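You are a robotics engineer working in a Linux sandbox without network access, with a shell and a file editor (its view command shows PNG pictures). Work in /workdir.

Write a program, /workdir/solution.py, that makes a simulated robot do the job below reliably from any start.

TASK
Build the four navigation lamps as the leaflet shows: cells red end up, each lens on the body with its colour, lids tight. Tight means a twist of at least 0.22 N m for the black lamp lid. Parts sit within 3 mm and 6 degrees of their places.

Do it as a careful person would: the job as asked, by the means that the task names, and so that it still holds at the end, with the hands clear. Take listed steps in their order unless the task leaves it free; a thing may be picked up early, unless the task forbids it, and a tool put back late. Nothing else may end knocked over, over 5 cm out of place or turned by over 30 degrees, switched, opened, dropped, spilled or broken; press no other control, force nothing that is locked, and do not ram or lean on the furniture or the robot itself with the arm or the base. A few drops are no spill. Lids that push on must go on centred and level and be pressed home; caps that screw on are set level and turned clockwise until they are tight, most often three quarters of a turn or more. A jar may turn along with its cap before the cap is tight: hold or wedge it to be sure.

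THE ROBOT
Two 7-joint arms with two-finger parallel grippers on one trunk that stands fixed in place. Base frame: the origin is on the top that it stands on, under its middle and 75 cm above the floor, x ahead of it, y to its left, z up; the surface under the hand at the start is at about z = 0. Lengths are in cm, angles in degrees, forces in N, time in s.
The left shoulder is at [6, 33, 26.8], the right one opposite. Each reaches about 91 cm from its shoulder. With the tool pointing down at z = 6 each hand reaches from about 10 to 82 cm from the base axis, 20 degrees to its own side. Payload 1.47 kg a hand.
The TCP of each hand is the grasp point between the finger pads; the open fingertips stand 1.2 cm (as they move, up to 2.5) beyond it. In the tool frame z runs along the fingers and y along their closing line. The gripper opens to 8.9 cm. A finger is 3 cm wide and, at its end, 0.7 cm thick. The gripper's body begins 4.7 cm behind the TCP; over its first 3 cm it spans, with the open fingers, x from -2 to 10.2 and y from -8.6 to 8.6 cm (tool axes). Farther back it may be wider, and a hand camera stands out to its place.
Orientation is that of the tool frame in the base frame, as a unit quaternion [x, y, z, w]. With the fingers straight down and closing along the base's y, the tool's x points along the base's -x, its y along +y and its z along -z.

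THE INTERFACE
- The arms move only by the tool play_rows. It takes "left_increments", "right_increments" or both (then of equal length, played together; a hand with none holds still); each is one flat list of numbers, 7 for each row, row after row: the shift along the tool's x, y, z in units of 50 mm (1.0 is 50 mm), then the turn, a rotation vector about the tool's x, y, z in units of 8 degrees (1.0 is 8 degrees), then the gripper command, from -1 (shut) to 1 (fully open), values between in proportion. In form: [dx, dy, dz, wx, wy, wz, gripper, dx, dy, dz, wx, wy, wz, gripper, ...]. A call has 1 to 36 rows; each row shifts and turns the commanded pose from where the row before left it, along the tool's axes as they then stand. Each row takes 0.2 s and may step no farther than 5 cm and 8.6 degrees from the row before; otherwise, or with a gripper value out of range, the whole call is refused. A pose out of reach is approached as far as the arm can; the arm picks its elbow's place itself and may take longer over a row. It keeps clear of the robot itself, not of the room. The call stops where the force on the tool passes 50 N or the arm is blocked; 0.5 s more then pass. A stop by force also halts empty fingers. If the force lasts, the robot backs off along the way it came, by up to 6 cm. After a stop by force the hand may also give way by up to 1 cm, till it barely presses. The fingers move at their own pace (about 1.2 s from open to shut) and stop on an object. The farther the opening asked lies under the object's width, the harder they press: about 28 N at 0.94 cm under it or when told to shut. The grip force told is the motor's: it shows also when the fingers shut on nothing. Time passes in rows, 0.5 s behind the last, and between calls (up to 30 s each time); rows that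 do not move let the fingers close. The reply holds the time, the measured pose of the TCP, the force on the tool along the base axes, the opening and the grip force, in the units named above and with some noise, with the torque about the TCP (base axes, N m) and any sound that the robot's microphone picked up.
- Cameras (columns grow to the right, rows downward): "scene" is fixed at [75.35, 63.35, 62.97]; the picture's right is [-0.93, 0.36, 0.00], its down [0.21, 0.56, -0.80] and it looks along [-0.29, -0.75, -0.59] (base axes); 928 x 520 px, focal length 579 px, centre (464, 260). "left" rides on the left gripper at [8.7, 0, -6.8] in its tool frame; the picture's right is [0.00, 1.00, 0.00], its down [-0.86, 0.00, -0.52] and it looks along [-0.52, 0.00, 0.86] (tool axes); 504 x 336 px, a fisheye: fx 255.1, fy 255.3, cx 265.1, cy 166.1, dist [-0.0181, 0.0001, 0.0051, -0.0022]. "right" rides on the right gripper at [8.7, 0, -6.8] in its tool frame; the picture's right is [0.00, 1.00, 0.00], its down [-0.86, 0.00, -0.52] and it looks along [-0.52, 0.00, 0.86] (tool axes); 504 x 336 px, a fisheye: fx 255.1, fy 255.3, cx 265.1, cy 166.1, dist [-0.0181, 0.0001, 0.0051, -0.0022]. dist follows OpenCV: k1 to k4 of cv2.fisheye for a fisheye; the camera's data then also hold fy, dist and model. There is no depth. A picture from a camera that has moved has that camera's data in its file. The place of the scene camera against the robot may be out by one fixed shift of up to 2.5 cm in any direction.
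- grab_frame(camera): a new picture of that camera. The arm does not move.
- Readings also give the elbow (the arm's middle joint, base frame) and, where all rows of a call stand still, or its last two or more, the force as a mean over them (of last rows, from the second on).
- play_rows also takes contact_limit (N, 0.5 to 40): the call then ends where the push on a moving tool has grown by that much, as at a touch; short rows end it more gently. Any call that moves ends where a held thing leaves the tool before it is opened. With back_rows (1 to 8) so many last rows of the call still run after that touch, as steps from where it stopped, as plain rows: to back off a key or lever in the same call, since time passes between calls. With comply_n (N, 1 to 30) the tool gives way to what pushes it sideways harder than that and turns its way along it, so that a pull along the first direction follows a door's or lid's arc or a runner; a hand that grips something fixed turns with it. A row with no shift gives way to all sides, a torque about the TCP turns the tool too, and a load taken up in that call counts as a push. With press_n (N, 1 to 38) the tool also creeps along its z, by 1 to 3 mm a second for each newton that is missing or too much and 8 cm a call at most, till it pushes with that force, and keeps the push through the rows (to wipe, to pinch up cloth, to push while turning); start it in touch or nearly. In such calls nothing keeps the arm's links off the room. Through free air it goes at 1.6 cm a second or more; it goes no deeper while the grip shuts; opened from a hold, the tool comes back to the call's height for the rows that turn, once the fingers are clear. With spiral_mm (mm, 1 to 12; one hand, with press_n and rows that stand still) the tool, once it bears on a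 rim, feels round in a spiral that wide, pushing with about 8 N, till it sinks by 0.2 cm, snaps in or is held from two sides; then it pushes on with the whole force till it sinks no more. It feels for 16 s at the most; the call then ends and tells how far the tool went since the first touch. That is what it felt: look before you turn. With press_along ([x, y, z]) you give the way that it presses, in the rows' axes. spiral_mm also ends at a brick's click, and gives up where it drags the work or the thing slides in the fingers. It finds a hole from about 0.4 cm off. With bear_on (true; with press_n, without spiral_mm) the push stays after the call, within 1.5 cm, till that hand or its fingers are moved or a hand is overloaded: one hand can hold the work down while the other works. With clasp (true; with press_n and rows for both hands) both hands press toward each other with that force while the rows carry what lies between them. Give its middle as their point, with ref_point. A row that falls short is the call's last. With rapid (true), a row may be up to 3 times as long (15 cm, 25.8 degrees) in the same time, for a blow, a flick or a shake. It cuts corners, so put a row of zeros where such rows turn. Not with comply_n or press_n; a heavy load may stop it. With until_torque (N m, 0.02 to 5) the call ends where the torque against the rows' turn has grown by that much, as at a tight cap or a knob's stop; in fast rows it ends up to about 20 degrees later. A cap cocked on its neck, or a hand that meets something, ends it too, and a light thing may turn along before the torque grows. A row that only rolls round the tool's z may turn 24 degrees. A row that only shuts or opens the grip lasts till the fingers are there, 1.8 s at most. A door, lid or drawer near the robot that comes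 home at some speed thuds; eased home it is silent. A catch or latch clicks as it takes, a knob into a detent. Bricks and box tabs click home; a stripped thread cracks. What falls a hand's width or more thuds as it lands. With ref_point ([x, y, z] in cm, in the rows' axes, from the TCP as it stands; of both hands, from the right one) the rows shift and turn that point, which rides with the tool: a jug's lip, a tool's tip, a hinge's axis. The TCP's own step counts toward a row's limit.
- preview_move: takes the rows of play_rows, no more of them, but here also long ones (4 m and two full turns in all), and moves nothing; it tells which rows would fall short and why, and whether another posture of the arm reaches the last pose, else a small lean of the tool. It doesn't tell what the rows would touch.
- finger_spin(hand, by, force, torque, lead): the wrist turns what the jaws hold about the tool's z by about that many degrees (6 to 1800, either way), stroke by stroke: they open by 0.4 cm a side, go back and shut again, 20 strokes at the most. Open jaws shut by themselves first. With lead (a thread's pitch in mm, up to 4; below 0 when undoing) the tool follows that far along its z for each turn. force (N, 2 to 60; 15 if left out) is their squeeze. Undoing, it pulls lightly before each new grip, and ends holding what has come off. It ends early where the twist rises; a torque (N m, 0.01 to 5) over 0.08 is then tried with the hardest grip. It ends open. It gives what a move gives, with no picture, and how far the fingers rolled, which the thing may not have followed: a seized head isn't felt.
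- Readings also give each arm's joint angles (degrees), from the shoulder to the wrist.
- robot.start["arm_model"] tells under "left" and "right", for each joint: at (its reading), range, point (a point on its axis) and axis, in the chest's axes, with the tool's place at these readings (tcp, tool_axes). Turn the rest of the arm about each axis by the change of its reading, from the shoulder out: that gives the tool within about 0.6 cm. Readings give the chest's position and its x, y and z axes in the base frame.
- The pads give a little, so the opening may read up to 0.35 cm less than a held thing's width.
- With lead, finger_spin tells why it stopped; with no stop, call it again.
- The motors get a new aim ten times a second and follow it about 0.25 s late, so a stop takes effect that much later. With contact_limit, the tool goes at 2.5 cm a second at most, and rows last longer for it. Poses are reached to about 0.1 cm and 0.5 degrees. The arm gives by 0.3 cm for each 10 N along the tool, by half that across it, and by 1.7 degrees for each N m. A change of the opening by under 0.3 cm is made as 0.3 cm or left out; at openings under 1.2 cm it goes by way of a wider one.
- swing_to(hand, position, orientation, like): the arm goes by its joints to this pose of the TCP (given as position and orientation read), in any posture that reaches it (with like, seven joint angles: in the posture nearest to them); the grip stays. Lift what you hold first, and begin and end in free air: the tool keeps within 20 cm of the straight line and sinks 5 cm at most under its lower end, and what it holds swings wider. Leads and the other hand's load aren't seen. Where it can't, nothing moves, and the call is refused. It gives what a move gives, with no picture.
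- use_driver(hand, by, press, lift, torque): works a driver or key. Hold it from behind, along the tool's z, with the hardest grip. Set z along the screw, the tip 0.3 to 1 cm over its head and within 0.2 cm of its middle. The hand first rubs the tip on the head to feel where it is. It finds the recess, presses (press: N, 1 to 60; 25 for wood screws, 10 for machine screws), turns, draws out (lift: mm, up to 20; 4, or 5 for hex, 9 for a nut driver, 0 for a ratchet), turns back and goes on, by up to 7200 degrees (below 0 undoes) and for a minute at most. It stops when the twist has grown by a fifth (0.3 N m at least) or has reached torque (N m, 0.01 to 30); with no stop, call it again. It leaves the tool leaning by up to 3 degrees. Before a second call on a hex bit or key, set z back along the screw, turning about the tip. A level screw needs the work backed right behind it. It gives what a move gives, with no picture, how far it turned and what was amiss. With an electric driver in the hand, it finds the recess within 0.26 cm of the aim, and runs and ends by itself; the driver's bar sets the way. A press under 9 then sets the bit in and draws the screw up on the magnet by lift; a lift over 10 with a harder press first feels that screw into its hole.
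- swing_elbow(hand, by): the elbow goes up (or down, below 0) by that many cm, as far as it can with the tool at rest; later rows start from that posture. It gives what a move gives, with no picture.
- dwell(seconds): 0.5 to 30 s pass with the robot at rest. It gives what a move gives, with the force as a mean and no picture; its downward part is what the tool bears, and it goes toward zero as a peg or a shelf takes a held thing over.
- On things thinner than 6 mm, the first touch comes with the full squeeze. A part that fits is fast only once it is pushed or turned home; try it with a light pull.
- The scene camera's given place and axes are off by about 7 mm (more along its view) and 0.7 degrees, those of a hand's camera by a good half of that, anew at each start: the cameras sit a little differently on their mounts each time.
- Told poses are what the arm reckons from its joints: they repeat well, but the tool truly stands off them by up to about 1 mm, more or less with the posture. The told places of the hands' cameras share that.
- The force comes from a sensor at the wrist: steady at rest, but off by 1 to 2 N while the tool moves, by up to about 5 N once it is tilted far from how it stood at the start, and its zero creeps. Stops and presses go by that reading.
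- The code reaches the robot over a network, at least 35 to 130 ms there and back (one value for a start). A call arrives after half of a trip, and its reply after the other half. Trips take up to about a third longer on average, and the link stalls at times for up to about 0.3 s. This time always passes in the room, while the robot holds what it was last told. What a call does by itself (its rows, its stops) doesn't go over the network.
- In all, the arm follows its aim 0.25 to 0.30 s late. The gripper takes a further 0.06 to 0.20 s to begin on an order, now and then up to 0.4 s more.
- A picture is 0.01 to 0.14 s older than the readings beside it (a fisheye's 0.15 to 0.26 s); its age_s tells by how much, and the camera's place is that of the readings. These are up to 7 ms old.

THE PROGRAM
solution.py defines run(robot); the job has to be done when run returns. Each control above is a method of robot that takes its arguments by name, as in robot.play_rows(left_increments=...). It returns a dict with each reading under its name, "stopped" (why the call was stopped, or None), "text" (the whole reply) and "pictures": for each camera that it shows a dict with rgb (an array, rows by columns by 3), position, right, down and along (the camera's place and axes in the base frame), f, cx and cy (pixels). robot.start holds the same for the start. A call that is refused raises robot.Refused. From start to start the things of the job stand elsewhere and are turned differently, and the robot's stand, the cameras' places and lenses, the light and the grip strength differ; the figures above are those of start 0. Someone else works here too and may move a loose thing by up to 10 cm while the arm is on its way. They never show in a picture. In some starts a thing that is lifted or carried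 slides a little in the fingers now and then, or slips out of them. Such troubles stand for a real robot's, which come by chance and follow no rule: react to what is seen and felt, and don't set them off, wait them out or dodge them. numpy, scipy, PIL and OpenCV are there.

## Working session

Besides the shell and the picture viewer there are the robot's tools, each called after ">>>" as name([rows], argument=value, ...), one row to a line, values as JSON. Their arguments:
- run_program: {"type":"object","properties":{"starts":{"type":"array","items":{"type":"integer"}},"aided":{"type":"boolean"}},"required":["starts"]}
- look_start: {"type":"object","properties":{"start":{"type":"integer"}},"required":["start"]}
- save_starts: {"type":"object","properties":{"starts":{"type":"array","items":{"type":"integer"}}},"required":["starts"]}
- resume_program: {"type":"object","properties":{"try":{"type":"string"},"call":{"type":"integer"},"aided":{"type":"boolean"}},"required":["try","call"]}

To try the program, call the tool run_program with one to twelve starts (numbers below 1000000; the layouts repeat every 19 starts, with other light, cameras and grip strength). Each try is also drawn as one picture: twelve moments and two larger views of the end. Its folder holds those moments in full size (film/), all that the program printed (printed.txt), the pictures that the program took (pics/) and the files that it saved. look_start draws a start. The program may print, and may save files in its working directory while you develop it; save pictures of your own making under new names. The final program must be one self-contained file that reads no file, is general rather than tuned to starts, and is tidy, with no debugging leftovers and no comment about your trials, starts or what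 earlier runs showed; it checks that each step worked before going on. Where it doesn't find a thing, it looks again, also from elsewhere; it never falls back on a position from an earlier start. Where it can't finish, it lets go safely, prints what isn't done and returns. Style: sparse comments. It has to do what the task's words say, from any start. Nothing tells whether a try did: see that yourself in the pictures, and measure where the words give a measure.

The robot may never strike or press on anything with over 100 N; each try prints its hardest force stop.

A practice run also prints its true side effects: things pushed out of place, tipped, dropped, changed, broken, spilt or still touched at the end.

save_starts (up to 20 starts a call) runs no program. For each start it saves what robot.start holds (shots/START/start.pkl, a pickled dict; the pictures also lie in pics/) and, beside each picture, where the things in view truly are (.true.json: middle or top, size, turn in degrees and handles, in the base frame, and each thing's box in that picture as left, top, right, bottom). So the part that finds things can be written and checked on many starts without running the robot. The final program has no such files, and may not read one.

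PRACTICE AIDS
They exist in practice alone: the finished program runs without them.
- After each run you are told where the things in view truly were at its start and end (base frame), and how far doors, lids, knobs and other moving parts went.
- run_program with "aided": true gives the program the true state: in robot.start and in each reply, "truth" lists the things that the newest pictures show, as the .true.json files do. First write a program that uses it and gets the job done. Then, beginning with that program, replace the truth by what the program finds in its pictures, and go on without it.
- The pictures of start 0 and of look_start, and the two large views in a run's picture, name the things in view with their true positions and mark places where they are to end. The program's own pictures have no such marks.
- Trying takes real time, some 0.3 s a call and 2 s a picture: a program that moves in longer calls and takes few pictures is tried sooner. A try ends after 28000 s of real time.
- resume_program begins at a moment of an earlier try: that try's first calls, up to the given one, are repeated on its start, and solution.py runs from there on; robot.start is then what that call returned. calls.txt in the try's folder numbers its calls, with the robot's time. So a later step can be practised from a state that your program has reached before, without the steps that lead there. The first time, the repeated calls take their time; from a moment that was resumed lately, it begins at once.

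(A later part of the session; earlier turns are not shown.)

```bash
cd /workdir && cat src/a_core.py src/c_arm.py
```

```text
"""Builds the four navigation lamps in the leaflet's order: cells, LED rings, lenses, lids.

Lengths are in cm and angles in degrees. Everything is located with the hand cameras, by fitting
the outlines of cylinders to the pictures; each camera's mount is calibrated on the lamp rack.
"""
import heapq
import itertools
from collections import namedtuple
from dataclasses import dataclass, replace
from functools import lru_cache

import cv2
import numpy as np
from scipy.ndimage import gaussian_filter1d, maximum_filter
from scipy.spatial.transform import Rotation

UP = np.array([0.0, 0.0, 1.0])
COLOURS = ("red", "green", "yellow", "white")

# seat: height of its foot in the lamp; entry: height at which its foot first meets the lamp;
# bite: how far below its top the fingertips take it; marks: circles on its top (radius, rise).
Shape = namedtuple("Shape", "radius height seat entry bite marks")
SHAPES = {
    "cell": Shape(0.68, 4.88, 2.0, 5.6, 0.95, ((0.24, 0.09),)),
    "ring": Shape(1.89, 1.20, 7.0, 11.0, 0.95, ((0.34, 0.0),)),
    "lens": Shape(2.58, 4.60, 5.2, 5.6, 2.40, ((2.18, -0.08),)),
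    "lid": Shape(2.70, 1.20, 9.8, 11.0, 1.00, ()),
}
STOCK = [("lens", colour, 1) for colour in COLOURS] + [("lid", "black", 4), ("ring", "white", 4), ("cell", "blue", 8)]
CELL_RED_FROM = 3.7
BOARD_TOP, HOLDER_TOP, PLATE_TOP = 0.9, 2.4, 1.2

HOLDER_PITCH, HOLDER_RIM = 5.0, 2.6
LEAFLET_SLOPE, LEAFLET_TOP = 1.8, 27.0
STEP = 0.25
GRID = np.stack(np.meshgrid(np.arange(10, 86, STEP), np.arange(-66, 66, STEP), [0.0], indexing="ij"), -1)[:, :, 0]


def unit(v):
    return v / (np.linalg.norm(v, axis=-1, keepdims=True) + 1e-12)


def turn(axis, degrees):
    return cv2.Rodrigues(unit(np.asarray(axis, float)) * np.radians(degrees))[0]


def angle(a, b):
    return float(np.degrees(np.arccos(np.clip(unit(a) @ unit(b), -1, 1))))


def tipping(a, b):
    """The least rotation that takes direction a to direction b."""
    axis = np.cross(a, b)
    return turn(axis if np.linalg.norm(axis) > 1e-9 else across(a)[0], angle(a, b))


def across(axis):
    u = unit(np.cross(axis, UP if abs(axis[2]) < 0.9 else (0.0, 1.0, 0.0)))
    return u, np.cross(axis, u)


def heading(degrees):
    return np.array([np.cos(np.radians(degrees)), np.sin(np.radians(degrees)), 0.0])


def ramp(x, low, high):
    return np.clip((x - low) / (high - low), 0, 1)


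def radials(axis, count):
    u, v = across(axis)
    t = (np.arange(count) + 0.5) * 2 * np.pi / count
    return np.outer(np.cos(t), u) + np.outer(np.sin(t), v)


@dataclass
class Cylinder:
    centre: np.ndarray
    axis: np.ndarray
    radius: float
    height: float

    @property
    def top(self):
        return self.centre + self.axis * self.height / 2

    @property
    def foot(self):
        return self.centre - self.axis * self.height / 2

    @property
    def drop(self):
        """How far it reaches below its centre."""
        up = min(1.0, abs(self.axis[2]))
        return up * self.height / 2 + np.sqrt(1 - up * up) * self.radius

    def rims(self, count=20):
        out = self.radius * radials(self.axis, count)
        return np.concatenate([self.foot + out, self.top + out])

    def distance(self, points):
        d = points - self.centre
        along = d @ self.axis
        out = np.sqrt(np.maximum((d * d).sum(-1) - along ** 2, 0)) - self.radius
        past = np.abs(along) - self.height / 2
        return np.hypot(np.maximum(out, 0), np.maximum(past, 0)) + np.minimum(np.maximum(out, past), 0)

    def hides(self, points, eye, margin):
        o, d = points - self.centre, eye - points
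        oa, da = o @ self.axis, d @ self.axis + 1e-9
        a = (d * d).sum(-1) - da ** 2 + 1e-9
        b = (o * d).sum(-1) - oa * da
        disc = b * b - a * ((o * o).sum(-1) - oa ** 2 - (self.radius + margin) ** 2)
        root = np.sqrt(np.maximum(disc, 0))
        half = self.height / 2 + margin
        t0, t1 = (-half - oa) / da, (half - oa) / da
        enter = np.maximum(np.maximum((-b - root) / a, np.minimum(t0, t1)), 0)
        leave = np.minimum(np.minimum((-b + root) / a, np.maximum(t0, t1)), 1)
        return (disc > 0) & (enter < leave)


def column(xy, radius, z0, z1):
    return Cylinder(np.array([xy[0], xy[1], (z0 + z1) / 2]), UP, radius, z1 - z0)


@dataclass(eq=False)
class Part(Cylinder):
    """A loose part; its axis points to the end that is up in the finished lamp."""
    kind: str
    colour: str
    __eq__, __hash__ = object.__eq__, object.__hash__

    @staticmethod
    def make(kind, colour, centre, axis=UP):
        shape = SHAPES[kind]
        return Part(np.array(centre, float), np.array(axis, float), shape.radius, shape.height, kind, colour)

    @property
    def shape(self):
        return SHAPES[self.kind]

    @property
    def lies(self):
        return abs(self.axis[2]) < 0.75

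    @property
    def crosswise(self):
        """For a part in the tool frame: whether the fingers are on its two ends."""
        return abs(self.axis[1]) > 0.7

    @property
    def span(self):
        """For a part in the tool frame: its width between the fingers."""
        return self.height if self.crosswise else 2 * self.radius

    def moved(self, centre, axis=None):
        return replace(self, centre=np.array(centre, float), axis=self.axis if axis is None else unit(axis))

    def to_world(self, pose):
        return self.moved(pose[0] + pose[1] @ self.centre, pose[1] @ self.axis)

    def to_tool(self, pose):
        return self.moved((self.centre - pose[0]) @ pose[1], self.axis @ pose[1])


def fingertip(opening):
    """How far the fingertips stand beyond the TCP: the fingers swing on 5.5 cm links."""
    return float(np.sqrt(5.5 ** 2 - (opening / 2 - 0.9) ** 2) - 3.0)


def finger_boxes(opening):
    """Boxes (low corner, high corner) round both fingers, in the tool frame."""
    t, y = fingertip(opening), opening / 2
    one = np.array([[[-1.5, y, t - 1.4], [1.5, y + 0.75, t]],
                    [[-1.5, y, t - 4.0], [1.5, y + 1.2, t - 1.4]],
                    [[-1.6, y + 0.1, t - 6.2], [1.6, y + 2.6, t - 3.9]],
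                    [[-1.2, y + 1.0, -8.5], [1.2, y + 4.2, t - 5.6]]])
    return np.concatenate([one, np.sort(one * (1, -1, 1), axis=1)])


HAND_BOXES = np.array([[[-2.1, -4.5, -8.0], [2.1, 4.5, -4.7]],
                       [[-3.8, -5.0, -15.0], [3.8, 5.0, -8.0]],
                       [[-5.9, -1.9, -11.8], [-3.8, 1.9, -7.4]],
                       [[7.0, -1.7, -9.2], [10.6, 1.7, -4.7]],
                       [[3.8, -0.8, -13.5], [8.0, 0.8, -8.5]],
                       [[-4.6, -4.6, -29.0], [4.6, 4.6, -15.0]]])


@lru_cache(maxsize=None)
def hand_points(opening):
    """Points all over the outside of the hand, in the tool frame."""
    points = []
    for low, high in np.concatenate([finger_boxes(opening), HAND_BOXES]):
        gap = 0.55 if high[2] > -7 else 1.4
        lattice = np.meshgrid(*[np.linspace(a, b, int((b - a) / gap) + 2) for a, b in zip(low, high)])
        lattice = np.stack(lattice, -1).reshape(-1, 3)
        points.append(lattice[((lattice == low) | (lattice == high)).any(1)])
    return np.concatenate(points)


# ---------------------------------------------------------------- the arms

Pose = namedtuple("Pose", "at axes")
DOWN = np.diag([-1.0, 1.0, -1.0])
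WIDE = 8.9
UPPER_ARM, FOREARM, WRIST_BACK, WRIST_SIDE = 29.7, 35.1, 24.7, 7.6
WRIST_BALL = np.concatenate([9.5 * np.cos(t) * radials(UP, 36) - 8.0 * np.sin(t) * UP for t in np.linspace(0, 1.4, 7)])
HOPELESS = 200.0
# Within these angles of the first joint, the shoulder's housing is turned away from the table's things.
FIRST_JOINT = {"left": (10, 62), "right": (0, 95)}
ELBOW_ROOM = 42.0
# Where the left hand waits (the right one opposite), and how far the working hand must stay from there.
WAITING, HAND_ROOM = np.array([32.0, 42.0, 27.0]), 23.0


def pointing_down(at, yaw, pitch=0.0):
    """At yaw 180 the camera is on the far side; a positive pitch leans the fingers toward it."""
    return Pose(np.array(at, float), turn(UP, yaw) @ DOWN @ turn((0, 1, 0), pitch))


def placed(pose, points):
    return pose.at + points @ pose.axes.T


def shifted(pose, by):
    return Pose(pose.at + by, pose.axes)


def at_height(pose, z):
    return shifted(pose, (z - pose.at[2]) * UP)


def wrapped(degrees):
    return (degrees + 180) % 360 - 180


def swing_and_yaw(axes):
    swing = tipping(-UP, axes[:, 2])
    flat = swing.T @ axes @ DOWN
    return cv2.Rodrigues(swing)[0].ravel(), np.degrees(np.arctan2(flat[1, 0], flat[0, 0]))


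class Linkage:
    """The joints of one arm. It has one to spare, so the elbow can swivel while the tool stands still."""

    def __init__(self, model, first_range):
        self.points, self.axes, self.zero, self.tcp = (np.array(model[key]) for key in ("point", "axis", "at", "tcp"))
        self.first_range = first_range

    def lay_out(self, joints):
        """The Jacobian, the elbow's place, and how far it leans out of the upright plane through shoulder and wrist."""
        spin, shift, points, axes = np.eye(3), np.zeros(3), [], []
        for point, axis, change in zip(self.points, self.axes, joints - self.zero):
            points.append(shift + spin @ point)
            axes.append(spin @ axis)
            step = turn(axes[-1], change)
            spin, shift = step @ spin, points[-1] + step @ (shift - points[-1])
        out, elbow = unit(points[5] - points[1]), points[3] - points[1]
        side = unit(np.cross(UP, out))
        lean = np.degrees(np.arctan2(elbow @ side, elbow @ np.cross(out, side)))
        return np.vstack([np.cross(axes, shift + spin @ self.tcp - points).T, np.transpose(axes)]), points[3], lean

    def discomfort(self, joints, poses):
        """A cost for following the poses from these joint angles, with the least motion as the arm does."""
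        worst, (low, high) = 0.0, self.first_range
        for a, b in zip(poses, poses[1:]):
            step = np.r_[b.at - a.at, cv2.Rodrigues(b.axes @ a.axes.T)[0].ravel()]
            change = 0.0
            for _ in range(2):
                jacobian, elbow, lean = self.lay_out(joints + change / 2)
                change = np.degrees(jacobian.T @ np.linalg.solve(jacobian @ jacobian.T + 1e-3 * np.eye(6), step))
            joints = joints + change
            excess = np.array([abs(lean) - 40, low - joints[0], joints[0] - high, abs(elbow[1]) - ELBOW_ROOM])
            worst = max(worst, abs(lean) / 20 + np.maximum(excess, 0) @ (0.1, 0.33, 0.33, 0.5))
        return worst

    @staticmethod
    def twin(joints):
        """The other setting of the shoulder that puts the elbow in the same place."""
        return np.r_[wrapped(joints[0] + 180), -joints[1], wrapped(joints[2] + 180), joints[3:]]

    def swivel(self, joints, sign, count):
        """Joint angles with the same pose of the tool, ever farther one way round."""
        way = sign * np.linalg.svd(self.lay_out(joints)[0])[2][-1]
        for _ in range(count):
            for _ in range(2):
                null = np.linalg.svd(self.lay_out(joints + 6 * way)[0])[2][-1]
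                way = null * np.sign(null @ way)
            joints = joints + 12 * way
            yield joints


class Arm:
    def __init__(self, robot, side):
        self.robot, self.side, self.sign = robot, side, 1 if side == "left" else -1
        self.linkage = Linkage(robot.start["arm_model"][side], FIRST_JOINT[side])
        self.shoulder = self.linkage.points[1] + robot.start["chest position"]
        self.camera, self.opening, self.held, self.taken_at = Camera(), WIDE, None, None
        self.read(robot.start)

    def read(self, reply, aim=None):
        """Takes the readings; the commanded pose is kept as long as the arm is seen to be there."""
        side = self.side
        self.pose = Pose(np.array(reply[side + "_position"], float),
                         Rotation.from_quat(reply[side + "_orientation"]).as_matrix())
        self.width, self.force = reply[side + "_gripper_width"], np.array(reply[side + "_contact_force"])
        self.joints = np.array(reply[side + "_joint angles"])
        self.stopped, self.reply = reply["stopped"], reply
        there = (aim is not None and not self.stopped and np.linalg.norm(aim.at - self.pose.at) < 0.3
                 and np.trace(aim.axes.T @ self.pose.axes) > 2.9988)
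        self.aim = aim if there else self.pose
        return there

    @property
    def dropped(self):
        return "left the" in (self.stopped or "")

    def azimuth(self, pose):
        d = pose.at - WRIST_BACK * pose.axes[:, 2] - self.shoulder
        return np.degrees(np.arctan2(d[1], d[0]))

    def bearing(self, pose):
        """How far the wrist is rolled from the middle of its range, anticlockwise from above."""
        return wrapped(swing_and_yaw(pose.axes)[1] - self.azimuth(pose) - 180)

    def facing(self, at, bearing=0.0, pitch=0.0):
        return pointing_down(at, self.azimuth(Pose(np.array(at, float), DOWN)) + 180 + bearing, pitch)

    def wrist(self, pose):
        along = pose.axes[:, 2]
        d = pose.at - WRIST_BACK * along - self.shoulder
        return self.shoulder + d - WRIST_SIDE * unit(d - (d @ along) * along)

    def forearm(self, pose):
        """Points on the underside of the wrist and the forearm, with the elbow up."""
        wrist = self.wrist(pose)
        reach, out = np.linalg.norm(wrist - self.shoulder), unit(wrist - self.shoulder)
        ahead = min((UPPER_ARM ** 2 - FOREARM ** 2 + reach ** 2) / (2 * reach), UPPER_ARM)
        elbow = self.shoulder + ahead * out + np.sqrt(max(UPPER_ARM ** 2 - ahead ** 2, 0)) * unit(UP - out[2] * out)
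        return np.concatenate([wrist + t * (elbow - wrist) + size * WRIST_BALL for t, size in ((0, 1), (0.25, 0.8), (0.5, 0.7))])

    def stretch(self, pose):
        """A cost that grows as the wrist gets too near to the shoulder or too far from it, or nears the other hand."""
        wrist, other = self.wrist(pose), WAITING * (1, -self.sign, 1)
        reach = np.linalg.norm(wrist - self.shoulder)
        gap = min(np.linalg.norm((point - other)[:2]) for point in (pose.at, wrist))
        return (max(reach - 60, 0) + max(20 - reach, 0) + max(HAND_ROOM + 4 - gap, 0)
                + HOPELESS * (not 13.5 < reach < 64.0 or gap < HAND_ROOM))

    def strain(self, pose):
        roll = abs(self.bearing(pose))
        return self.stretch(pose) + roll / 200 + max(roll - 115, 0) / 10 + HOPELESS * (roll > 160)

    def postures(self, goals):
        """The postures to swivel through so as to pass the goals in comfort; none if the present one will do."""
        poses, ways = self.path(goals, 8.0, 20.0), []
        now = self.linkage.discomfort(self.joints, poses)
        if now < 2.2:
            return []
        for sign in (-1, 1):
            track = list(self.linkage.swivel(self.joints, sign, 20))
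            ways += [(self.linkage.discomfort(track[i], poses) + i / 20, track[i::-3][::-1]) for i in range(1, 20, 2)]
            if abs(self.joints[1]) < 45:
                track = list(self.linkage.swivel(self.linkage.twin(self.joints), sign, 14))
                ways += [(self.linkage.discomfort(joints, poses) + 1.0, [joints]) for joints in track[::2]]
        cost, way = min(ways, key=lambda w: w[0])
        return way if cost < now - 0.6 else []

    def swing(self, joints):
        pose = dict(position=self.aim.at.tolist(), orientation=Rotation.from_matrix(self.aim.axes).as_quat().tolist())
        try:
            self.read(self.robot.swing_to(hand=self.side, like=joints.tolist(), **pose), self.aim)
        except self.robot.Refused:
            pass

    def path(self, goals, step=4.8, roll=8.2):
        """Poses in steps along straight lines through the goals, rolling within the wrist's range."""
        poses = [self.aim]
        bearing = self.sign * self.joints[6]
        bearing += wrapped(self.bearing(self.aim) - bearing)
        for goal in goals:
            start = poses[-1]
            (swing, yaw), end = swing_and_yaw(start.axes), swing_and_yaw(goal.axes)[0]
            spin = self.bearing(goal) - bearing + wrapped(self.azimuth(goal) - self.azimuth(start))
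            bearing = self.bearing(goal)
            turning = np.hypot(1.1 * abs(spin), np.degrees(np.linalg.norm(end - swing)))
            turning += 0.5 * abs(spin) * min(np.linalg.norm(np.cross(swing, end)), 1.0)
            count = int(max(np.linalg.norm(goal.at - start.at) / step, turning / roll)) + 1
            for t in np.arange(1, count + 1) / count:
                axes = cv2.Rodrigues(swing + t * (end - swing))[0] @ turn(UP, yaw + t * spin) @ DOWN
                poses.append(Pose(start.at + t * (goal.at - start.at), axes))
        return poses

    def row(self, shift=(0, 0, 0), spin=(0, 0, 0)):
        grip = np.clip(self.opening / 4.46 - 1, -1, 1)
        return [float(v) for v in (*np.divide(shift, 5), *np.divide(spin, 8), grip)]

    def rows(self, poses):
        return [self.row((b.at - a.at) @ a.axes, np.degrees(Rotation.from_matrix(a.axes.T @ b.axes).as_rotvec()))
                for a, b in zip(poses, poses[1:])]

    def play(self, rows, aim=None, **options):
        return self.read(self.robot.play_rows(**{self.side + "_increments": sum(rows, [])}, **options), aim)

    def go(self, *goals, step=4.8, rest=0, **options):
        """Moves through the goals; tells whether it got there."""
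        poses = self.path(goals, step)
        poses += poses[-1:] * rest
        for i in range(0, len(poses) - 1, 36):
            there = self.play(self.rows(poses[i:i + 37]), poses[i:i + 37][-1], **options)
            if self.stopped:
                break
        return there

    def roll(self, by):
        """Turns the downward hand quickly, anticlockwise from above."""
        count = int(abs(by) / 23) + 1
        self.play([self.row(spin=(0, 0, -by / count))] * count, Pose(self.aim.at, turn(UP, by) @ self.aim.axes))

    def reaches(self, *goals):
        rows = self.rows(self.path(goals, 25.0, 40.0))
        try:
            return "every row is in reach" in self.robot.preview_move(**{self.side + "_increments": sum(rows, [])})
        except self.robot.Refused:
            return False

    def grip(self, opening):
        self.opening = opening
        self.play([self.row()], self.aim)

    def look(self):
        shot = Shot(self.robot.grab_frame(camera=self.side)["pictures"][self.side], self.camera, self.pose, self.width)
        shot.load = self.held and self.held.to_world(self.pose)
        return shot
```

```bash
cd /workdir && cat src/b_vision.py
```

```text
# ---------------------------------------------------------------- pictures

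class Camera:
    """What is learnt about one hand camera: the error of its mount and its colour cast."""

    def __init__(self):
        self.shift, self.twist, self.gains = np.zeros(3), np.eye(3), np.ones(3, np.float32)


class Shot:
    """One fisheye picture, with the pose and opening of the hand that took it."""

    def __init__(self, picture, camera, pose, opening):
        self.camera, self.pose, self.boxes = camera, pose, finger_boxes(opening)
        self.raw = np.asarray(picture["rgb"], np.float32)
        self.told = np.array(picture["position"], float)
        u, _, vt = np.linalg.svd(np.column_stack([picture["right"], picture["down"], picture["along"]]))
        self.told_axes = u @ vt
        self.focal = np.array([picture["f"], picture["fy"]])
        self.middle = np.array([picture["cx"], picture["cy"]])
        self.dist = np.r_[np.asarray(picture["dist"], float)[::-1], 1.0]
        self.maps = self.gains = self.load = None

    @property
    def eye(self):
        return self.told + self.told_axes @ self.camera.shift

    @property
    def axes(self):
        return self.told_axes @ self.camera.twist

    def project(self, points):
        q = (points - self.eye) @ self.axes
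        r = np.hypot(q[..., 0], q[..., 1]) + 1e-12
        t = np.minimum(np.arctan2(r, q[..., 2]), 1.5)
        return q[..., :2] * (t * np.polyval(self.dist, t * t) / r)[..., None] * self.focal + self.middle

    def ray(self, pixels):
        m = (np.asarray(pixels, float) - self.middle) / self.focal
        d = np.linalg.norm(m, axis=-1, keepdims=True) + 1e-12
        t = d
        for _ in range(4):
            t = d / np.polyval(self.dist, t * t)
        return np.concatenate([m / d * np.sin(t), np.cos(t)], -1) @ self.axes.T

    def on_level(self, pixel, z):
        d = self.ray(pixel)
        return self.eye + d * (z - self.eye[2]) / min(d[2], -1e-3)

    def sees(self, points, solids=(), margin=0.1):
        uv = self.project(points)
        rows, cols = self.raw.shape[:2]
        ok = (uv[:, 0] > 4) & (uv[:, 0] < cols - 5) & (uv[:, 1] > 4) & (uv[:, 1] < rows - 20)
        ok &= np.linalg.norm((uv - self.middle) / self.focal, axis=1) < 0.98
        rest = np.flatnonzero(ok & (uv[:, 1] > 0.55 * rows))
        if len(rest):
            start = (points[rest] - self.pose[0]) @ self.pose[1]
            way = (self.eye - self.pose[0]) @ self.pose[1] - start + 1e-9
            t = (self.boxes[:, :, None] + np.array([-1, 1])[:, None, None] * (0.1, -0.03, 0.1) - start) / way
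            ok[rest] = ~(np.maximum(t.min(1).max(-1), 0.02) < t.max(1).min(-1)).any(0)
        for solid in solids:
            ok[ok] = ~solid.hides(points[ok], self.eye, margin)
        return ok

    def sample(self, name, uv):
        flat = uv.reshape(-1, uv.shape[-2], 2).astype(np.float32)
        image = self.map(name)
        out = cv2.remap(image, flat, None, cv2.INTER_LINEAR, borderMode=cv2.BORDER_REPLICATE)
        return out.reshape(uv.shape[:-1] + image.shape[2:])

    def map(self, name):
        if self.gains is not self.camera.gains:
            self.gains = self.camera.gains
            self.maps = colour_maps(np.minimum(self.raw * self.gains, 255 * self.gains.min()))
        return self.maps[name]

    def plan_view(self, names, grid, solids=()):
        """Maps sampled at a grid of points, NaN where these are out of view."""
        seen = self.sees(grid.reshape(-1, 3), [*solids, self.load] if self.load else solids).reshape(grid.shape[:2])
        uv = self.project(grid)
        return [np.where(seen, self.sample(name, uv), np.nan) for name in names]


def colour_maps(rgb):
    """The picture, and for each colour of the scene how well each pixel matches it (0 to 1)."""
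    soft = cv2.GaussianBlur(rgb, (0, 0), 0.7)
    r, g, b = (soft[..., i] + 8 for i in range(3))
    warm, cool = np.log(r / g), np.log(b / g)
    table = 1 - ramp(np.hypot(warm + 0.23, cool - 0.08), 0.08, 0.14)
    value = soft.max(2)
    level = value / (np.percentile(value[table > 0.5], 65) if table.sum() > 500 else 130.0)
    grey = 1 - ramp(np.hypot(warm - 0.03, cool + 0.06), 0.10, 0.18)
    red = ramp(warm, 0.4, 0.7) * ramp(cool + warm * 0.5, -0.4, -0.1)
    blue = ramp(cool, 0.16, 0.34) * (1 - ramp(warm, 0.3, 0.6))
    maps = dict(
        rgb=rgb, value=rgb.max(2), pale=rgb.min(2), red=red, blue=blue, table=table * ramp(level, 0.2, 0.35),
        green=ramp(-warm, 0.1, 0.4) * ramp(-cool, 0.06, 0.22),
        yellow=ramp(-cool - 0.7 * warm, 0.45, 0.75) * ramp(warm, -0.1, 0.1),
        white=grey * ramp(level, 0.5, 0.8),
        black=np.maximum(grey * (1 - ramp(level, 0.75, 1.0)), 1 - ramp(level, 0.26, 0.4)),
        wood=(1 - ramp(np.hypot(warm - 0.2, (cool + 0.4) * 0.6), 0.09, 0.15)) * ramp(level, 0.35, 0.5),
        led=ramp(-cool, 0.12, 0.35) * ramp(level, 0.5, 0.7) * (1 - ramp(warm, 0.3, 0.5)),
        cell=np.maximum(np.maximum(red, blue), ramp(warm + 2 * np.minimum(cool, 0.1), 0.12, 0.3) * ramp(warm, 0.03, 0.12)))
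    return {name: np.ascontiguousarray(m, np.float32) for name, m in maps.items()}


# ---------------------------------------------------------------- outline fitting

def rim(centre, axis, radius, count):
    """Points, tangents and outward directions of a circle."""
    out = radials(axis, count)
    return np.stack([centre + radius * out, np.cross(axis, out), out])


def flanks(solid, eye, count):
    """The same for the two straight sides of a cylinder's silhouette."""
    d = eye - solid.centre
    d = d - (d @ solid.axis) * solid.axis
    reach = np.linalg.norm(d)
    if reach < 1.3 * solid.radius:
        return np.zeros((3, 0, 3))
    c, side = solid.radius / reach, np.cross(solid.axis, d / reach)
    out = np.repeat([c * d / reach + s * np.sqrt(1 - c * c) * side for s in (-1, 1)], count, axis=0)
    along = np.tile(np.linspace(-0.4, 0.4, count), 2)[:, None] * solid.height * solid.axis
    return np.stack([solid.centre + along + solid.radius * out, np.broadcast_to(solid.axis, out.shape), out])


def facing(line, eye):
    return (line[2] * unit(eye - line[0])).sum(1)


def silhouette(solid, eye, count=28):
    lines = [flanks(solid, eye, int(np.clip(solid.height / solid.radius * count / 7, 2, count / 2)))]
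    for end, sign in ((solid.top, 1), (solid.foot, -1)):
        line = rim(end, solid.axis, solid.radius, count)
        lines.append(line[:, (facing(line, eye) > 0) != (sign * solid.axis @ (eye - end) > 0)])
    return np.concatenate(lines, 1)


def outline(part, eye):
    """The silhouette of a part and the edges that show within it."""
    count = 24 if part.kind == "cell" else 48
    lines = [silhouette(part, eye, count)]
    sign = 1 if part.axis @ (eye - part.centre) > 0 else -1
    end = part.top if sign > 0 else part.foot
    if sign * part.axis @ unit(eye - end) > 0.25:
        line = rim(end, part.axis, part.radius, count)
        if part.kind in ("ring", "lens"):
            lines.append(line[:, facing(line, eye) > 0])
        if sign > 0 or part.kind != "cell":
            lines += [rim(end + sign * rise * part.axis, part.axis, r, count if r > 1 else 12) for r, rise in part.shape.marks]
    if part.kind == "cell":
        line = rim(part.foot + CELL_RED_FROM * part.axis, part.axis, part.radius, count)
        lines.append(line[:, facing(line, eye) > 0.2])
    return np.concatenate(lines, 1)


def normals(shot, line):
    """Pixels of an outline, their outward normals, and how far each moves outward per cm of shift."""
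    uv = shot.project(line[0])
    slope = (shot.project(line[0][None] + 0.01 * np.eye(3)[:, None]) - uv) / 0.01
    t = np.einsum("knc,nk->nc", slope, line[1])
    n = unit(np.column_stack([t[:, 1], -t[:, 0]]))
    gain = np.einsum("knc,nc->nk", slope, n)
    flip = np.where((gain * line[2]).sum(1) < 0, -1, 1)[:, None]
    return uv, n * flip, gain * flip


def find_edges(shot, line, name, sign, reach, least):
    """Searches across an outline for edges; gives the points, gains, offsets (px) and which were found."""
    if not line.shape[1]:
        return line[0], line[0], np.zeros(0), np.zeros(0, bool)
    uv, n, gain = normals(shot, line)
    steps = np.arange(-reach - 2.5, reach + 2.51, 0.5)
    profile = shot.sample(name, uv[:, None] + steps[:, None] * n[:, None])
    slope = 2 * gaussian_filter1d(profile, 1.4, axis=1, order=1, mode="nearest")
    slope = np.linalg.norm(slope, axis=2) if slope.ndim == 3 else slope * sign
    peak = (slope[:, 1:-1] >= slope[:, :-2]) & (slope[:, 1:-1] > slope[:, 2:]) & (np.abs(steps[1:-1]) <= reach)
    worth = np.where(peak, slope[:, 1:-1], 0) / (1 + (steps[1:-1] / reach) ** 2)
    i, k = np.arange(len(uv)), 1 + worth.argmax(1)
    a, b, c = slope[i, k - 1], slope[i, k], slope[i, k + 1]
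    offset = steps[k] + 0.25 * np.clip((a - c) / np.minimum(a - 2 * b + c, -1e-6), -1, 1)
    return line[0], gain, offset, peak[i, k - 1] & (b > least)


def robust_step(rows, offsets, scale, prior, pull):
    """Least squares with outliers weighted down; prior holds the inverse spread of each unknown."""
    step = np.zeros(rows.shape[1])
    for spread in (4 * scale, 2 * scale, scale, scale):
        w = 1 / (1 + ((offsets - rows @ step) / spread) ** 2) / max(1.0, 2 * scale) ** 2
        step = np.linalg.solve(rows.T @ (rows * w[:, None]) + np.diag(prior ** 2),
                               rows.T @ (w * offsets) + prior ** 2 * pull)
    return step


def solids_for(shot, solids, part):
    """Those solids that may hide the part in this picture."""
    way = unit(part.centre - shot.eye)
    near = []
    for solid in list(solids) + ([shot.load] if shot.load else []):
        d = solid.centre - shot.eye
        if np.linalg.norm(d - (d @ way) * way) < np.hypot(solid.radius, solid.height / 2) + 3.6:
            near.append(solid)
    return near


def visible(part, shot, line, solids):
    seen = shot.sees(line[0], solids)
    if part.kind == "cell" and abs(part.axis[2]) > 0.8:
        seen &= line[0, :, 2] > HOLDER_TOP + 0.2
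    return seen


def paint(part):
    return {"cell": "cell", "lid": "black"}.get(part.kind, part.colour)


def fit_part(start, shots, solids, coarse=(), fine=(2.0, 1.5, 1.5), shift=1.0, tilt=20.0, frame=np.eye(3), pivot=None):
    """Refines a pose on the part's colour (coarse reaches, px), then on all its edges (fine reaches).

    shift and tilt tell how far off the given pose may be, along the frame's axes and about them at the pivot.
    Gives the part and the share of its edges that agree.
    """
    prior = 1 / np.r_[np.ones(3) * shift, np.ones(3) * np.radians(tilt)]
    pivot = start.centre if pivot is None else pivot
    near = [solids_for(shot, solids, start) for shot in shots]
    part, change, found = start, np.zeros(6), 0.0
    for stage, reach in enumerate(tuple(coarse) + tuple(fine)):
        rough = stage < len(coarse)
        search = (paint(part), -1, reach, 0.06) if rough else ("rgb", 0, reach, 4.0)
        rows, offsets, total = [np.zeros((0, 6))], [np.zeros(0)], 0
        for shot, hiding in zip(shots, near):
            line = silhouette(part, shot.eye) if rough else outline(part, shot.eye)
            points, gain, offset, ok = find_edges(shot, line[:, visible(part, shot, line, hiding)], *search)
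            lever = points - pivot - frame @ change[:3]
            rows.append(np.hstack([gain @ frame, np.cross(lever, gain) @ frame])[ok])
            offsets.append(offset[ok])
            total += len(ok)
        rows, offsets = np.concatenate(rows), np.concatenate(offsets)
        if len(offsets) < 8:
            return part, 0.0
        step = robust_step(rows, offsets, max(0.35, reach / 4), prior, -change)
        change = change + step
        spin = cv2.Rodrigues(frame @ change[3:])[0]
        part = start.moved(pivot + frame @ change[:3] + spin @ (start.centre - pivot), spin @ start.axis)
        found = np.sum(np.abs(offsets - rows @ step) < 0.7) / total
    return part, float(found)


def locate(guess, shots, solids):
    """The pose that fits best near a rough guess, and the share of its edges that agree."""
    flat, fine = guess.kind in ("ring", "lid"), (3.0, 2.0, 1.5)
    rough = fit_part(guess, shots, solids, (9, 6, 4, 3), (), 2.0, 0.5 if flat else 30.0)[0]
    fits = [fit_part(rough, shots, solids, fine=fine)]
    if guess.colour == "white" and fits[0][1] < 0.8:
        fits.append(fit_part(guess, shots, solids, fine=(4.0,) + fine, tilt=3.0))
    if flat and 0.25 < max(agree for _, agree in fits) < 0.8:
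        fits += [fit_part(rough.moved(rough.centre, rough.axis + 0.33 * way), shots, solids, (6, 4, 3), fine, 2.0)
                 for way in radials(rough.axis, 5)]
    return max(fits, key=lambda fit: fit[1])


def fit_load(was, shot, solids):
    """The pose of the part in the hand: about as it was, unless one that has moved in the grip fits much better."""
    at, axes = shot.pose
    closing = unit(axes[:, 1] * (1, 1, 0))
    frame = np.column_stack([np.cross(closing, UP), closing, UP])
    pinch = at + (fingertip(was.to_tool(shot.pose).span) - was.shape.bite / 2) * axes[:, 2]

    def edges(part):
        return max(visible(part, shot, outline(part, shot.eye), ()).sum(), 1)

    def fits(drops, swings, shift, tilt):
        for drop, swing in itertools.product(drops, swings):
            spin = turn(closing, swing)
            guess = was.moved(pinch + spin @ (was.centre - pinch) - drop * UP, spin @ was.axis)
            part, agree = fit_part(guess, [shot], solids, (), (4.0, 3.0, 2.0, 1.5, 1.5), shift, tilt, frame, pinch)
            unlikely = angle(part.axis, was.axis) / 200 + 2 * max(part.foot[2] - was.foot[2] - 0.1, 0) * (not swing)
            yield part, agree * min(edges(part) / edges(was), 1) - unlikely

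    drops = np.arange(0, was.shape.bite, 0.22)
    now, agree = next(fits([0], [0], (0.02, 0.06, 0.03), (0.6, 0.3, 0.01)))
    slid = fits(drops, [0], (0.02, 0.06, 0.3), (0.6, 2.0, 0.01))
    rolled = fits([0], [0], (0.2, 0.06, 0.03), (0.6, 0.3, 0.01)) if was.kind != "cell" else ()
    swung = fits(drops[::2], (0, -12, 12, -25, 25), (0.4, 0.06, 0.3), (1.0, 10.0, 1.0))
    for enough, margin, others in ((0.85, 0.1, itertools.chain(slid, rolled)), (0.36, 0.2, swung)):
        if agree < enough:
            other, better = max(others, key=lambda fit: fit[1])
            if better > agree + margin:
                now, agree = other, better
    return now


def circle_on(shot, name, face, axis, radius):
    return shot.sample(name, shot.project(rim(face, axis, radius, 40)[0])[None])


def shows_hole(shot, face, axis):
    """How clearly a face has a lone dark spot in its middle, from 0 to 1."""
    middle, around = (circle_on(shot, "value", face, axis, radius) for radius in (0.2, 0.85))
    return 1 - ramp(middle.min() / (np.percentile(around, 15) + 1), 0.5, 0.8)


def looks_like_top(part, shot, face):
    """How much a face looks like the top, from 0 to 1: a ring has its LEDs there, a lid has its hole below."""
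    if part.kind == "ring":
        rgb = circle_on(shot, "rgb", face, part.axis, 1.25)[0]
        waves = np.abs(np.fft.rfft(rgb[:, 2] / (rgb[:, 1] + 1))) / (len(rgb) / 2)
        eightfold, washed_out = waves[8] - waves[[5, 6, 10, 11]].mean(), ramp(np.median(rgb.min(1)), 235, 250)
        return max(ramp(circle_on(shot, "led", face, part.axis, 1.25).mean(), 0.05, 0.3),
                   ramp(eightfold, 0.008, 0.025), 0.5 * washed_out)
    return 1 - shows_hole(shot, face, part.axis)


def contrast(part, shot, solids):
    """How much more the part's colour shows just inside its silhouette than outside; None if hidden."""
    line = silhouette(part, shot.eye, 16)
    seen = visible(part, shot, line, solids)
    if seen.mean() < 0.4:
        return None
    uv, n, _ = normals(shot, line[:, seen])
    depth = np.clip(0.26 * shot.focal[0] / np.linalg.norm(part.centre - shot.eye), 1.8, 5.0)
    inside, outside = shot.sample(paint(part), np.stack([uv - depth * n, uv + depth * n]))
    score = float(np.mean(inside - 0.6 * outside))
    view = unit(shot.eye - part.centre)
    if part.kind == "cell":
        near = unit(np.cross(part.axis, np.cross(view, part.axis))) * part.radius
        spots = shot.project(part.foot + near + np.outer([2.2, 2.9, 4.1, 4.5], part.axis))[None]
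        ends = (shot.sample("blue", spots) - shot.sample("red", spots))[0] * (1, 1, -1, -1)
        score += 0.5 * (float(np.mean(ends if abs(part.axis @ view) < 0.95 else
                                      ends[2:] if part.axis @ view > 0 else ends[:2])) - 0.8)
    elif part.kind != "lens" and abs(part.axis @ view) > 0.5:
        face = part.top if part.axis @ view > 0 else part.foot
        top = looks_like_top(part, shot, face)
        score += 0.4 * ((top if part.axis @ view > 0 else 1 - top) - 0.6)
        if part.kind == "ring":
            # It is as white as the plate: there its hole and LEDs have to stand in for its outline.
            score += 0.6 * float(np.mean(inside * outside)) * (0.6 * shows_hole(shot, face, part.axis) + 0.4 * top)
    return score


def likeness(part, shots, solids):
    """The mean contrast over the pictures that show the part, and their number."""
    scores = [s for s in (contrast(part, shot, solids_for(shot, solids, part)) for shot in shots) if s is not None]
    return (float(np.mean(scores)) if scores else 0.0), len(scores)


def absent(part, shots, solids):
    """Whether the pictures show the part's place with neither its colour nor its edges there."""
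    score, views = likeness(part, shots, solids)
    return views > 0 and score < 0.3 and fit_part(part, shots, solids, fine=(2.0,), shift=0.05, tilt=0.5)[1] < 0.5


def right_way(part, shots, solids):
    """The part, end for end if it clearly looks more like that; a lens is the same either way."""
    other = part.moved(part.centre, -part.axis)
    if part.kind == "lens":
        return other if other.axis[2] > 0.75 else part
    return other if likeness(other, shots, solids)[0] > likeness(part, shots, solids)[0] + 0.15 else part


# ---------------------------------------------------------------- the rack

class Rack:
    """The plate with the four lamp bodies, and the parts that sit in them."""
    SPOTS = np.array([[-6.0, -5.0, 0], [-6.0, 5.0, 0], [6.0, -5.0, 0], [6.0, 5.0, 0]])
    WELL, TOP, POST = 1.18, 5.6, 11.0

    def __init__(self):
        self.origin, self.yaw = np.zeros(3), 0.0
        self.colours = [None] * 4
        self.filled = {}

    def spot(self, lamp, side=0):
        return self.origin + turn(UP, self.yaw) @ (self.SPOTS[lamp] + (side * self.WELL, 0, 0))

    def corners(self, margin=0.0):
        return self.origin + (np.sign(self.SPOTS) * np.add((11.5, 10.2, 0), margin)) @ turn(UP, self.yaw).T

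    def bears(self, part):
        return any(np.linalg.norm((part.centre - self.spot(lamp))[:2]) < 2.6 for lamp in range(4))

    def thread_under(self, part):
        """The seat of a lid that lies on a post: it has caught the thread there and can't be lifted."""
        seats = self.vacant("lid") if part.kind == "lid" and part.axis[2] > 0.95 else []
        return next((s for s in seats if np.linalg.norm(part.centre - self.seated(s, part.colour).centre) < 0.8), None)

    def vacant(self, kind):
        seats = [(kind, lamp, side) for lamp in range(4) for side in ((-1, 1) if kind == "cell" else (0,))]
        return [seat for seat in seats if seat not in self.filled]

    def seated(self, seat, colour=None):
        kind, lamp, side = seat
        shape = SHAPES[kind]
        return Part.make(kind, colour or self.filled[seat], self.spot(lamp, side) + (shape.seat + shape.height / 2) * UP)

    def solids(self):
        out = []
        for lamp in range(4):
            spot = self.spot(lamp)
            out.append(column(spot, 2.55, spot[2] + 1.7, spot[2] + 5.2))
            out.append(column(spot, 2.15, spot[2] + 5.2, spot[2] + self.TOP))
            out.append(column(spot, 0.25, spot[2] + self.TOP, spot[2] + self.POST))
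        return out + [self.seated(seat) for seat in self.filled]

    def around(self, seat):
        """The solids that may hide the part in that seat: not those that it covers."""
        spot = self.spot(seat[1])
        return [s for s in self.solids() if seat[0] == "cell" or s.radius < 0.5 or np.linalg.norm((s.centre - spot)[:2]) > 2]

    def shows(self, seat, colour, shots):
        """Whether the pictures show a part of that colour sitting properly in the seat."""
        want, solids = self.seated(seat, colour), self.around(seat)
        if want.kind == "cell":
            face = rim(want.top, UP, 0.46, 16)[0]
            red = np.concatenate([(shot.sample("cell", shot.project(face)) - shot.sample("blue", shot.project(face)))
                                  [shot.sees(face, solids_for(shot, solids, want))] for shot in shots])
            return len(red) >= 8 and red.mean() > 0.7
        got, agree = fit_part(want, shots, solids, (), (3.0, 2.0, 1.5), (0.05, 0.05, 0.2), 2.0)
        return agree >= 0.6 and np.linalg.norm(got.centre - want.centre) < 0.25 and angle(got.axis, UP) < 4

    def outline(self, shot):
        """Visible edges of the bodies, each with its outward direction toward the brighter side."""
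        eye, solids, lines = shot.eye, self.solids(), []
        for lamp in range(4):
            spot = self.spot(lamp)
            foot = rim(spot + 1.17 * UP, UP, 2.97, 36)
            shoulder = rim(spot + 5.12 * UP, UP, 2.57, 36)
            low, high = rim(spot + 2.9 * UP, UP, 2.6, 30), rim(spot + 3.52 * UP, UP, 2.57, 30)
            low[2] *= -1
            own = [foot[:, facing(foot, eye) > 0], shoulder[:, facing(shoulder, eye) < -0.05],
                   flanks(column(spot, 2.57, spot[2] + 3.7, spot[2] + 5.1), eye, 4),
                   low[:, facing(low, eye) < -0.35], high[:, facing(high, eye) > 0.35]]
            own += [rim(self.spot(lamp, side) + self.TOP * UP, UP, 0.725, 20) for side in (-1, 1)
                    if ("cell", lamp, side) not in self.filled]
            line = np.concatenate(own, 1)
            body = solids[3 * lamp:3 * lamp + 2]
            others = solids[:3 * lamp] + solids[3 * lamp + 2:] + ([shot.load] if shot.load else [])
            seen = shot.sees(line[0], solids_for(shot, others, body[0]), 0.08)
            lines.append(line[:, seen & ~body[0].hides(line[0], eye, -0.05) & ~body[1].hides(line[0], eye, -0.05)])
        return np.concatenate(lines, 1)

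    def fit(self, shots, reaches=(4, 2.5, 1.5, 1.5), calibrate=False):
        """Fits its place, and on request the camera's mount; gives the share of edges that agree."""
        camera, loose = shots[0].camera, 1.0 if calibrate else 1e4
        prior = np.r_[0.3, 0.3, 1.0 if calibrate else 8.0, 3.0, np.full(3, 2.0 * loose), np.full(3, 80.0 * loose)]
        found = 0.0
        for reach in reaches:
            rows, offsets, total = [], [], 0
            for shot in shots:
                points, gain, offset, ok = find_edges(shot, self.outline(shot), "value", 1, reach, 2.5)
                rows.append(np.column_stack([gain, np.cross(points - self.origin, gain)[:, 2], -gain @ shot.told_axes,
                                             -np.cross(points - shot.eye, gain) @ shot.told_axes])[ok])
                offsets.append(offset[ok])
                total += len(ok)
            rows, offsets = np.concatenate(rows), np.concatenate(offsets)
            if len(offsets) < 30:
                return 0.0
            pull = np.r_[0, 0, -self.origin[2], 0, -camera.shift, -Rotation.from_matrix(camera.twist).as_rotvec()]
            step = robust_step(rows, offsets, max(0.3, reach / 5), prior, pull * np.r_[[1] * 4, [calibrate] * 6])
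            self.origin, self.yaw = self.origin + step[:3], self.yaw + np.degrees(step[3])
            if calibrate:
                camera.shift = camera.shift + step[4:7]
                camera.twist = Rotation.from_rotvec(step[7:]).as_matrix() @ camera.twist
            found = np.sum(np.abs(offsets - rows @ step) < 0.7) / total
        return float(found)

    def search(self, shots, known=False):
        """Looks for a pale plate with four dark feet in a plan view; gives how well the best place matches."""
        grid = GRID[::2, ::2] + 1.2 * UP
        views = np.array([shot.plan_view(["pale"], grid)[0] for shot in shots])
        seen = ~np.isnan(views).all(0)
        pale = np.nan_to_num(views).max(0)
        pale = np.where(seen, pale, np.median(pale[seen])).astype(np.float32)
        x, y = np.meshgrid(*[np.arange(-34, 35) * 0.5] * 2, indexing="ij")
        best = (-1.0, None, None)
        for yaw in range(0, 180, 3):
            c, s, _ = heading(yaw)
            u, v = np.abs(c * x + s * y), np.abs(c * y - s * x)
            plate = (u < 11.3) & (v < 10.0)
            model = np.where(np.hypot(u - 6, v - 5) < 2.9, -2.0, np.where(plate, 1.0, -0.3))
            used = (u < 12.8) & (v < 11.5)
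            model = ((model - model[used].mean()) * used).astype(np.float32)
            match = cv2.filter2D(pale, -1, model)
            mean = cv2.filter2D(pale, -1, (used / used.sum()).astype(np.float32))
            power = cv2.filter2D(pale * pale, -1, used.astype(np.float32)) - used.sum() * mean ** 2
            match /= np.sqrt((np.maximum(power, 0) + used.sum() * 200.0) * (model ** 2).sum())
            i, j = np.unravel_index(match.argmax(), match.shape)
            if match[i, j] > best[0]:
                best = (float(match[i, j]), grid[i, j] * (1, 1, 0), yaw)
        self.origin = best[1]
        self.yaw = self.yaw + (best[2] - self.yaw + 90) % 180 - 90 if known else float(best[2])
        return best[0]

    def balance(self, shots):
        """Sets the camera's colour gains so that the plate is grey."""
        spots = np.array([(x, y, PLATE_TOP) for x in np.linspace(-10, 10, 15) for y in np.linspace(-8, 8, 13)
                          if np.hypot(abs(x) - 6, abs(y) - 5) > 3.8]) @ turn(UP, self.yaw).T + self.origin
        pixels = []
        for shot in shots:
            uv = np.round(shot.project(spots[shot.sees(spots, self.solids(), 0.6)])).astype(int)
            pixels.append(shot.raw[uv[:, 1], uv[:, 0]] + 1)
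        pixels = np.concatenate(pixels)
        shots[0].camera.gains = np.median(pixels[:, 1:2] / pixels, axis=0).astype(np.float32)

    def read_colours(self, shots):
        votes = np.zeros((4, 4))
        for lamp, shot in itertools.product(range(4), shots):
            band = rim(self.spot(lamp) + 3.2 * UP, UP, 2.6, 40)
            points = band[0][(facing(band, shot.eye) > 0.35) & shot.sees(band[0], self.solids(), 0.0)]
            if len(points):
                votes[lamp] += [shot.sample(c, shot.project(points)[None]).sum() for c in COLOURS]
        votes /= votes.sum(1, keepdims=True) + 1e-6
        order = max(itertools.permutations(range(4)), key=lambda p: votes[range(4), p].sum())
        self.colours = [COLOURS[i] for i in order]
```

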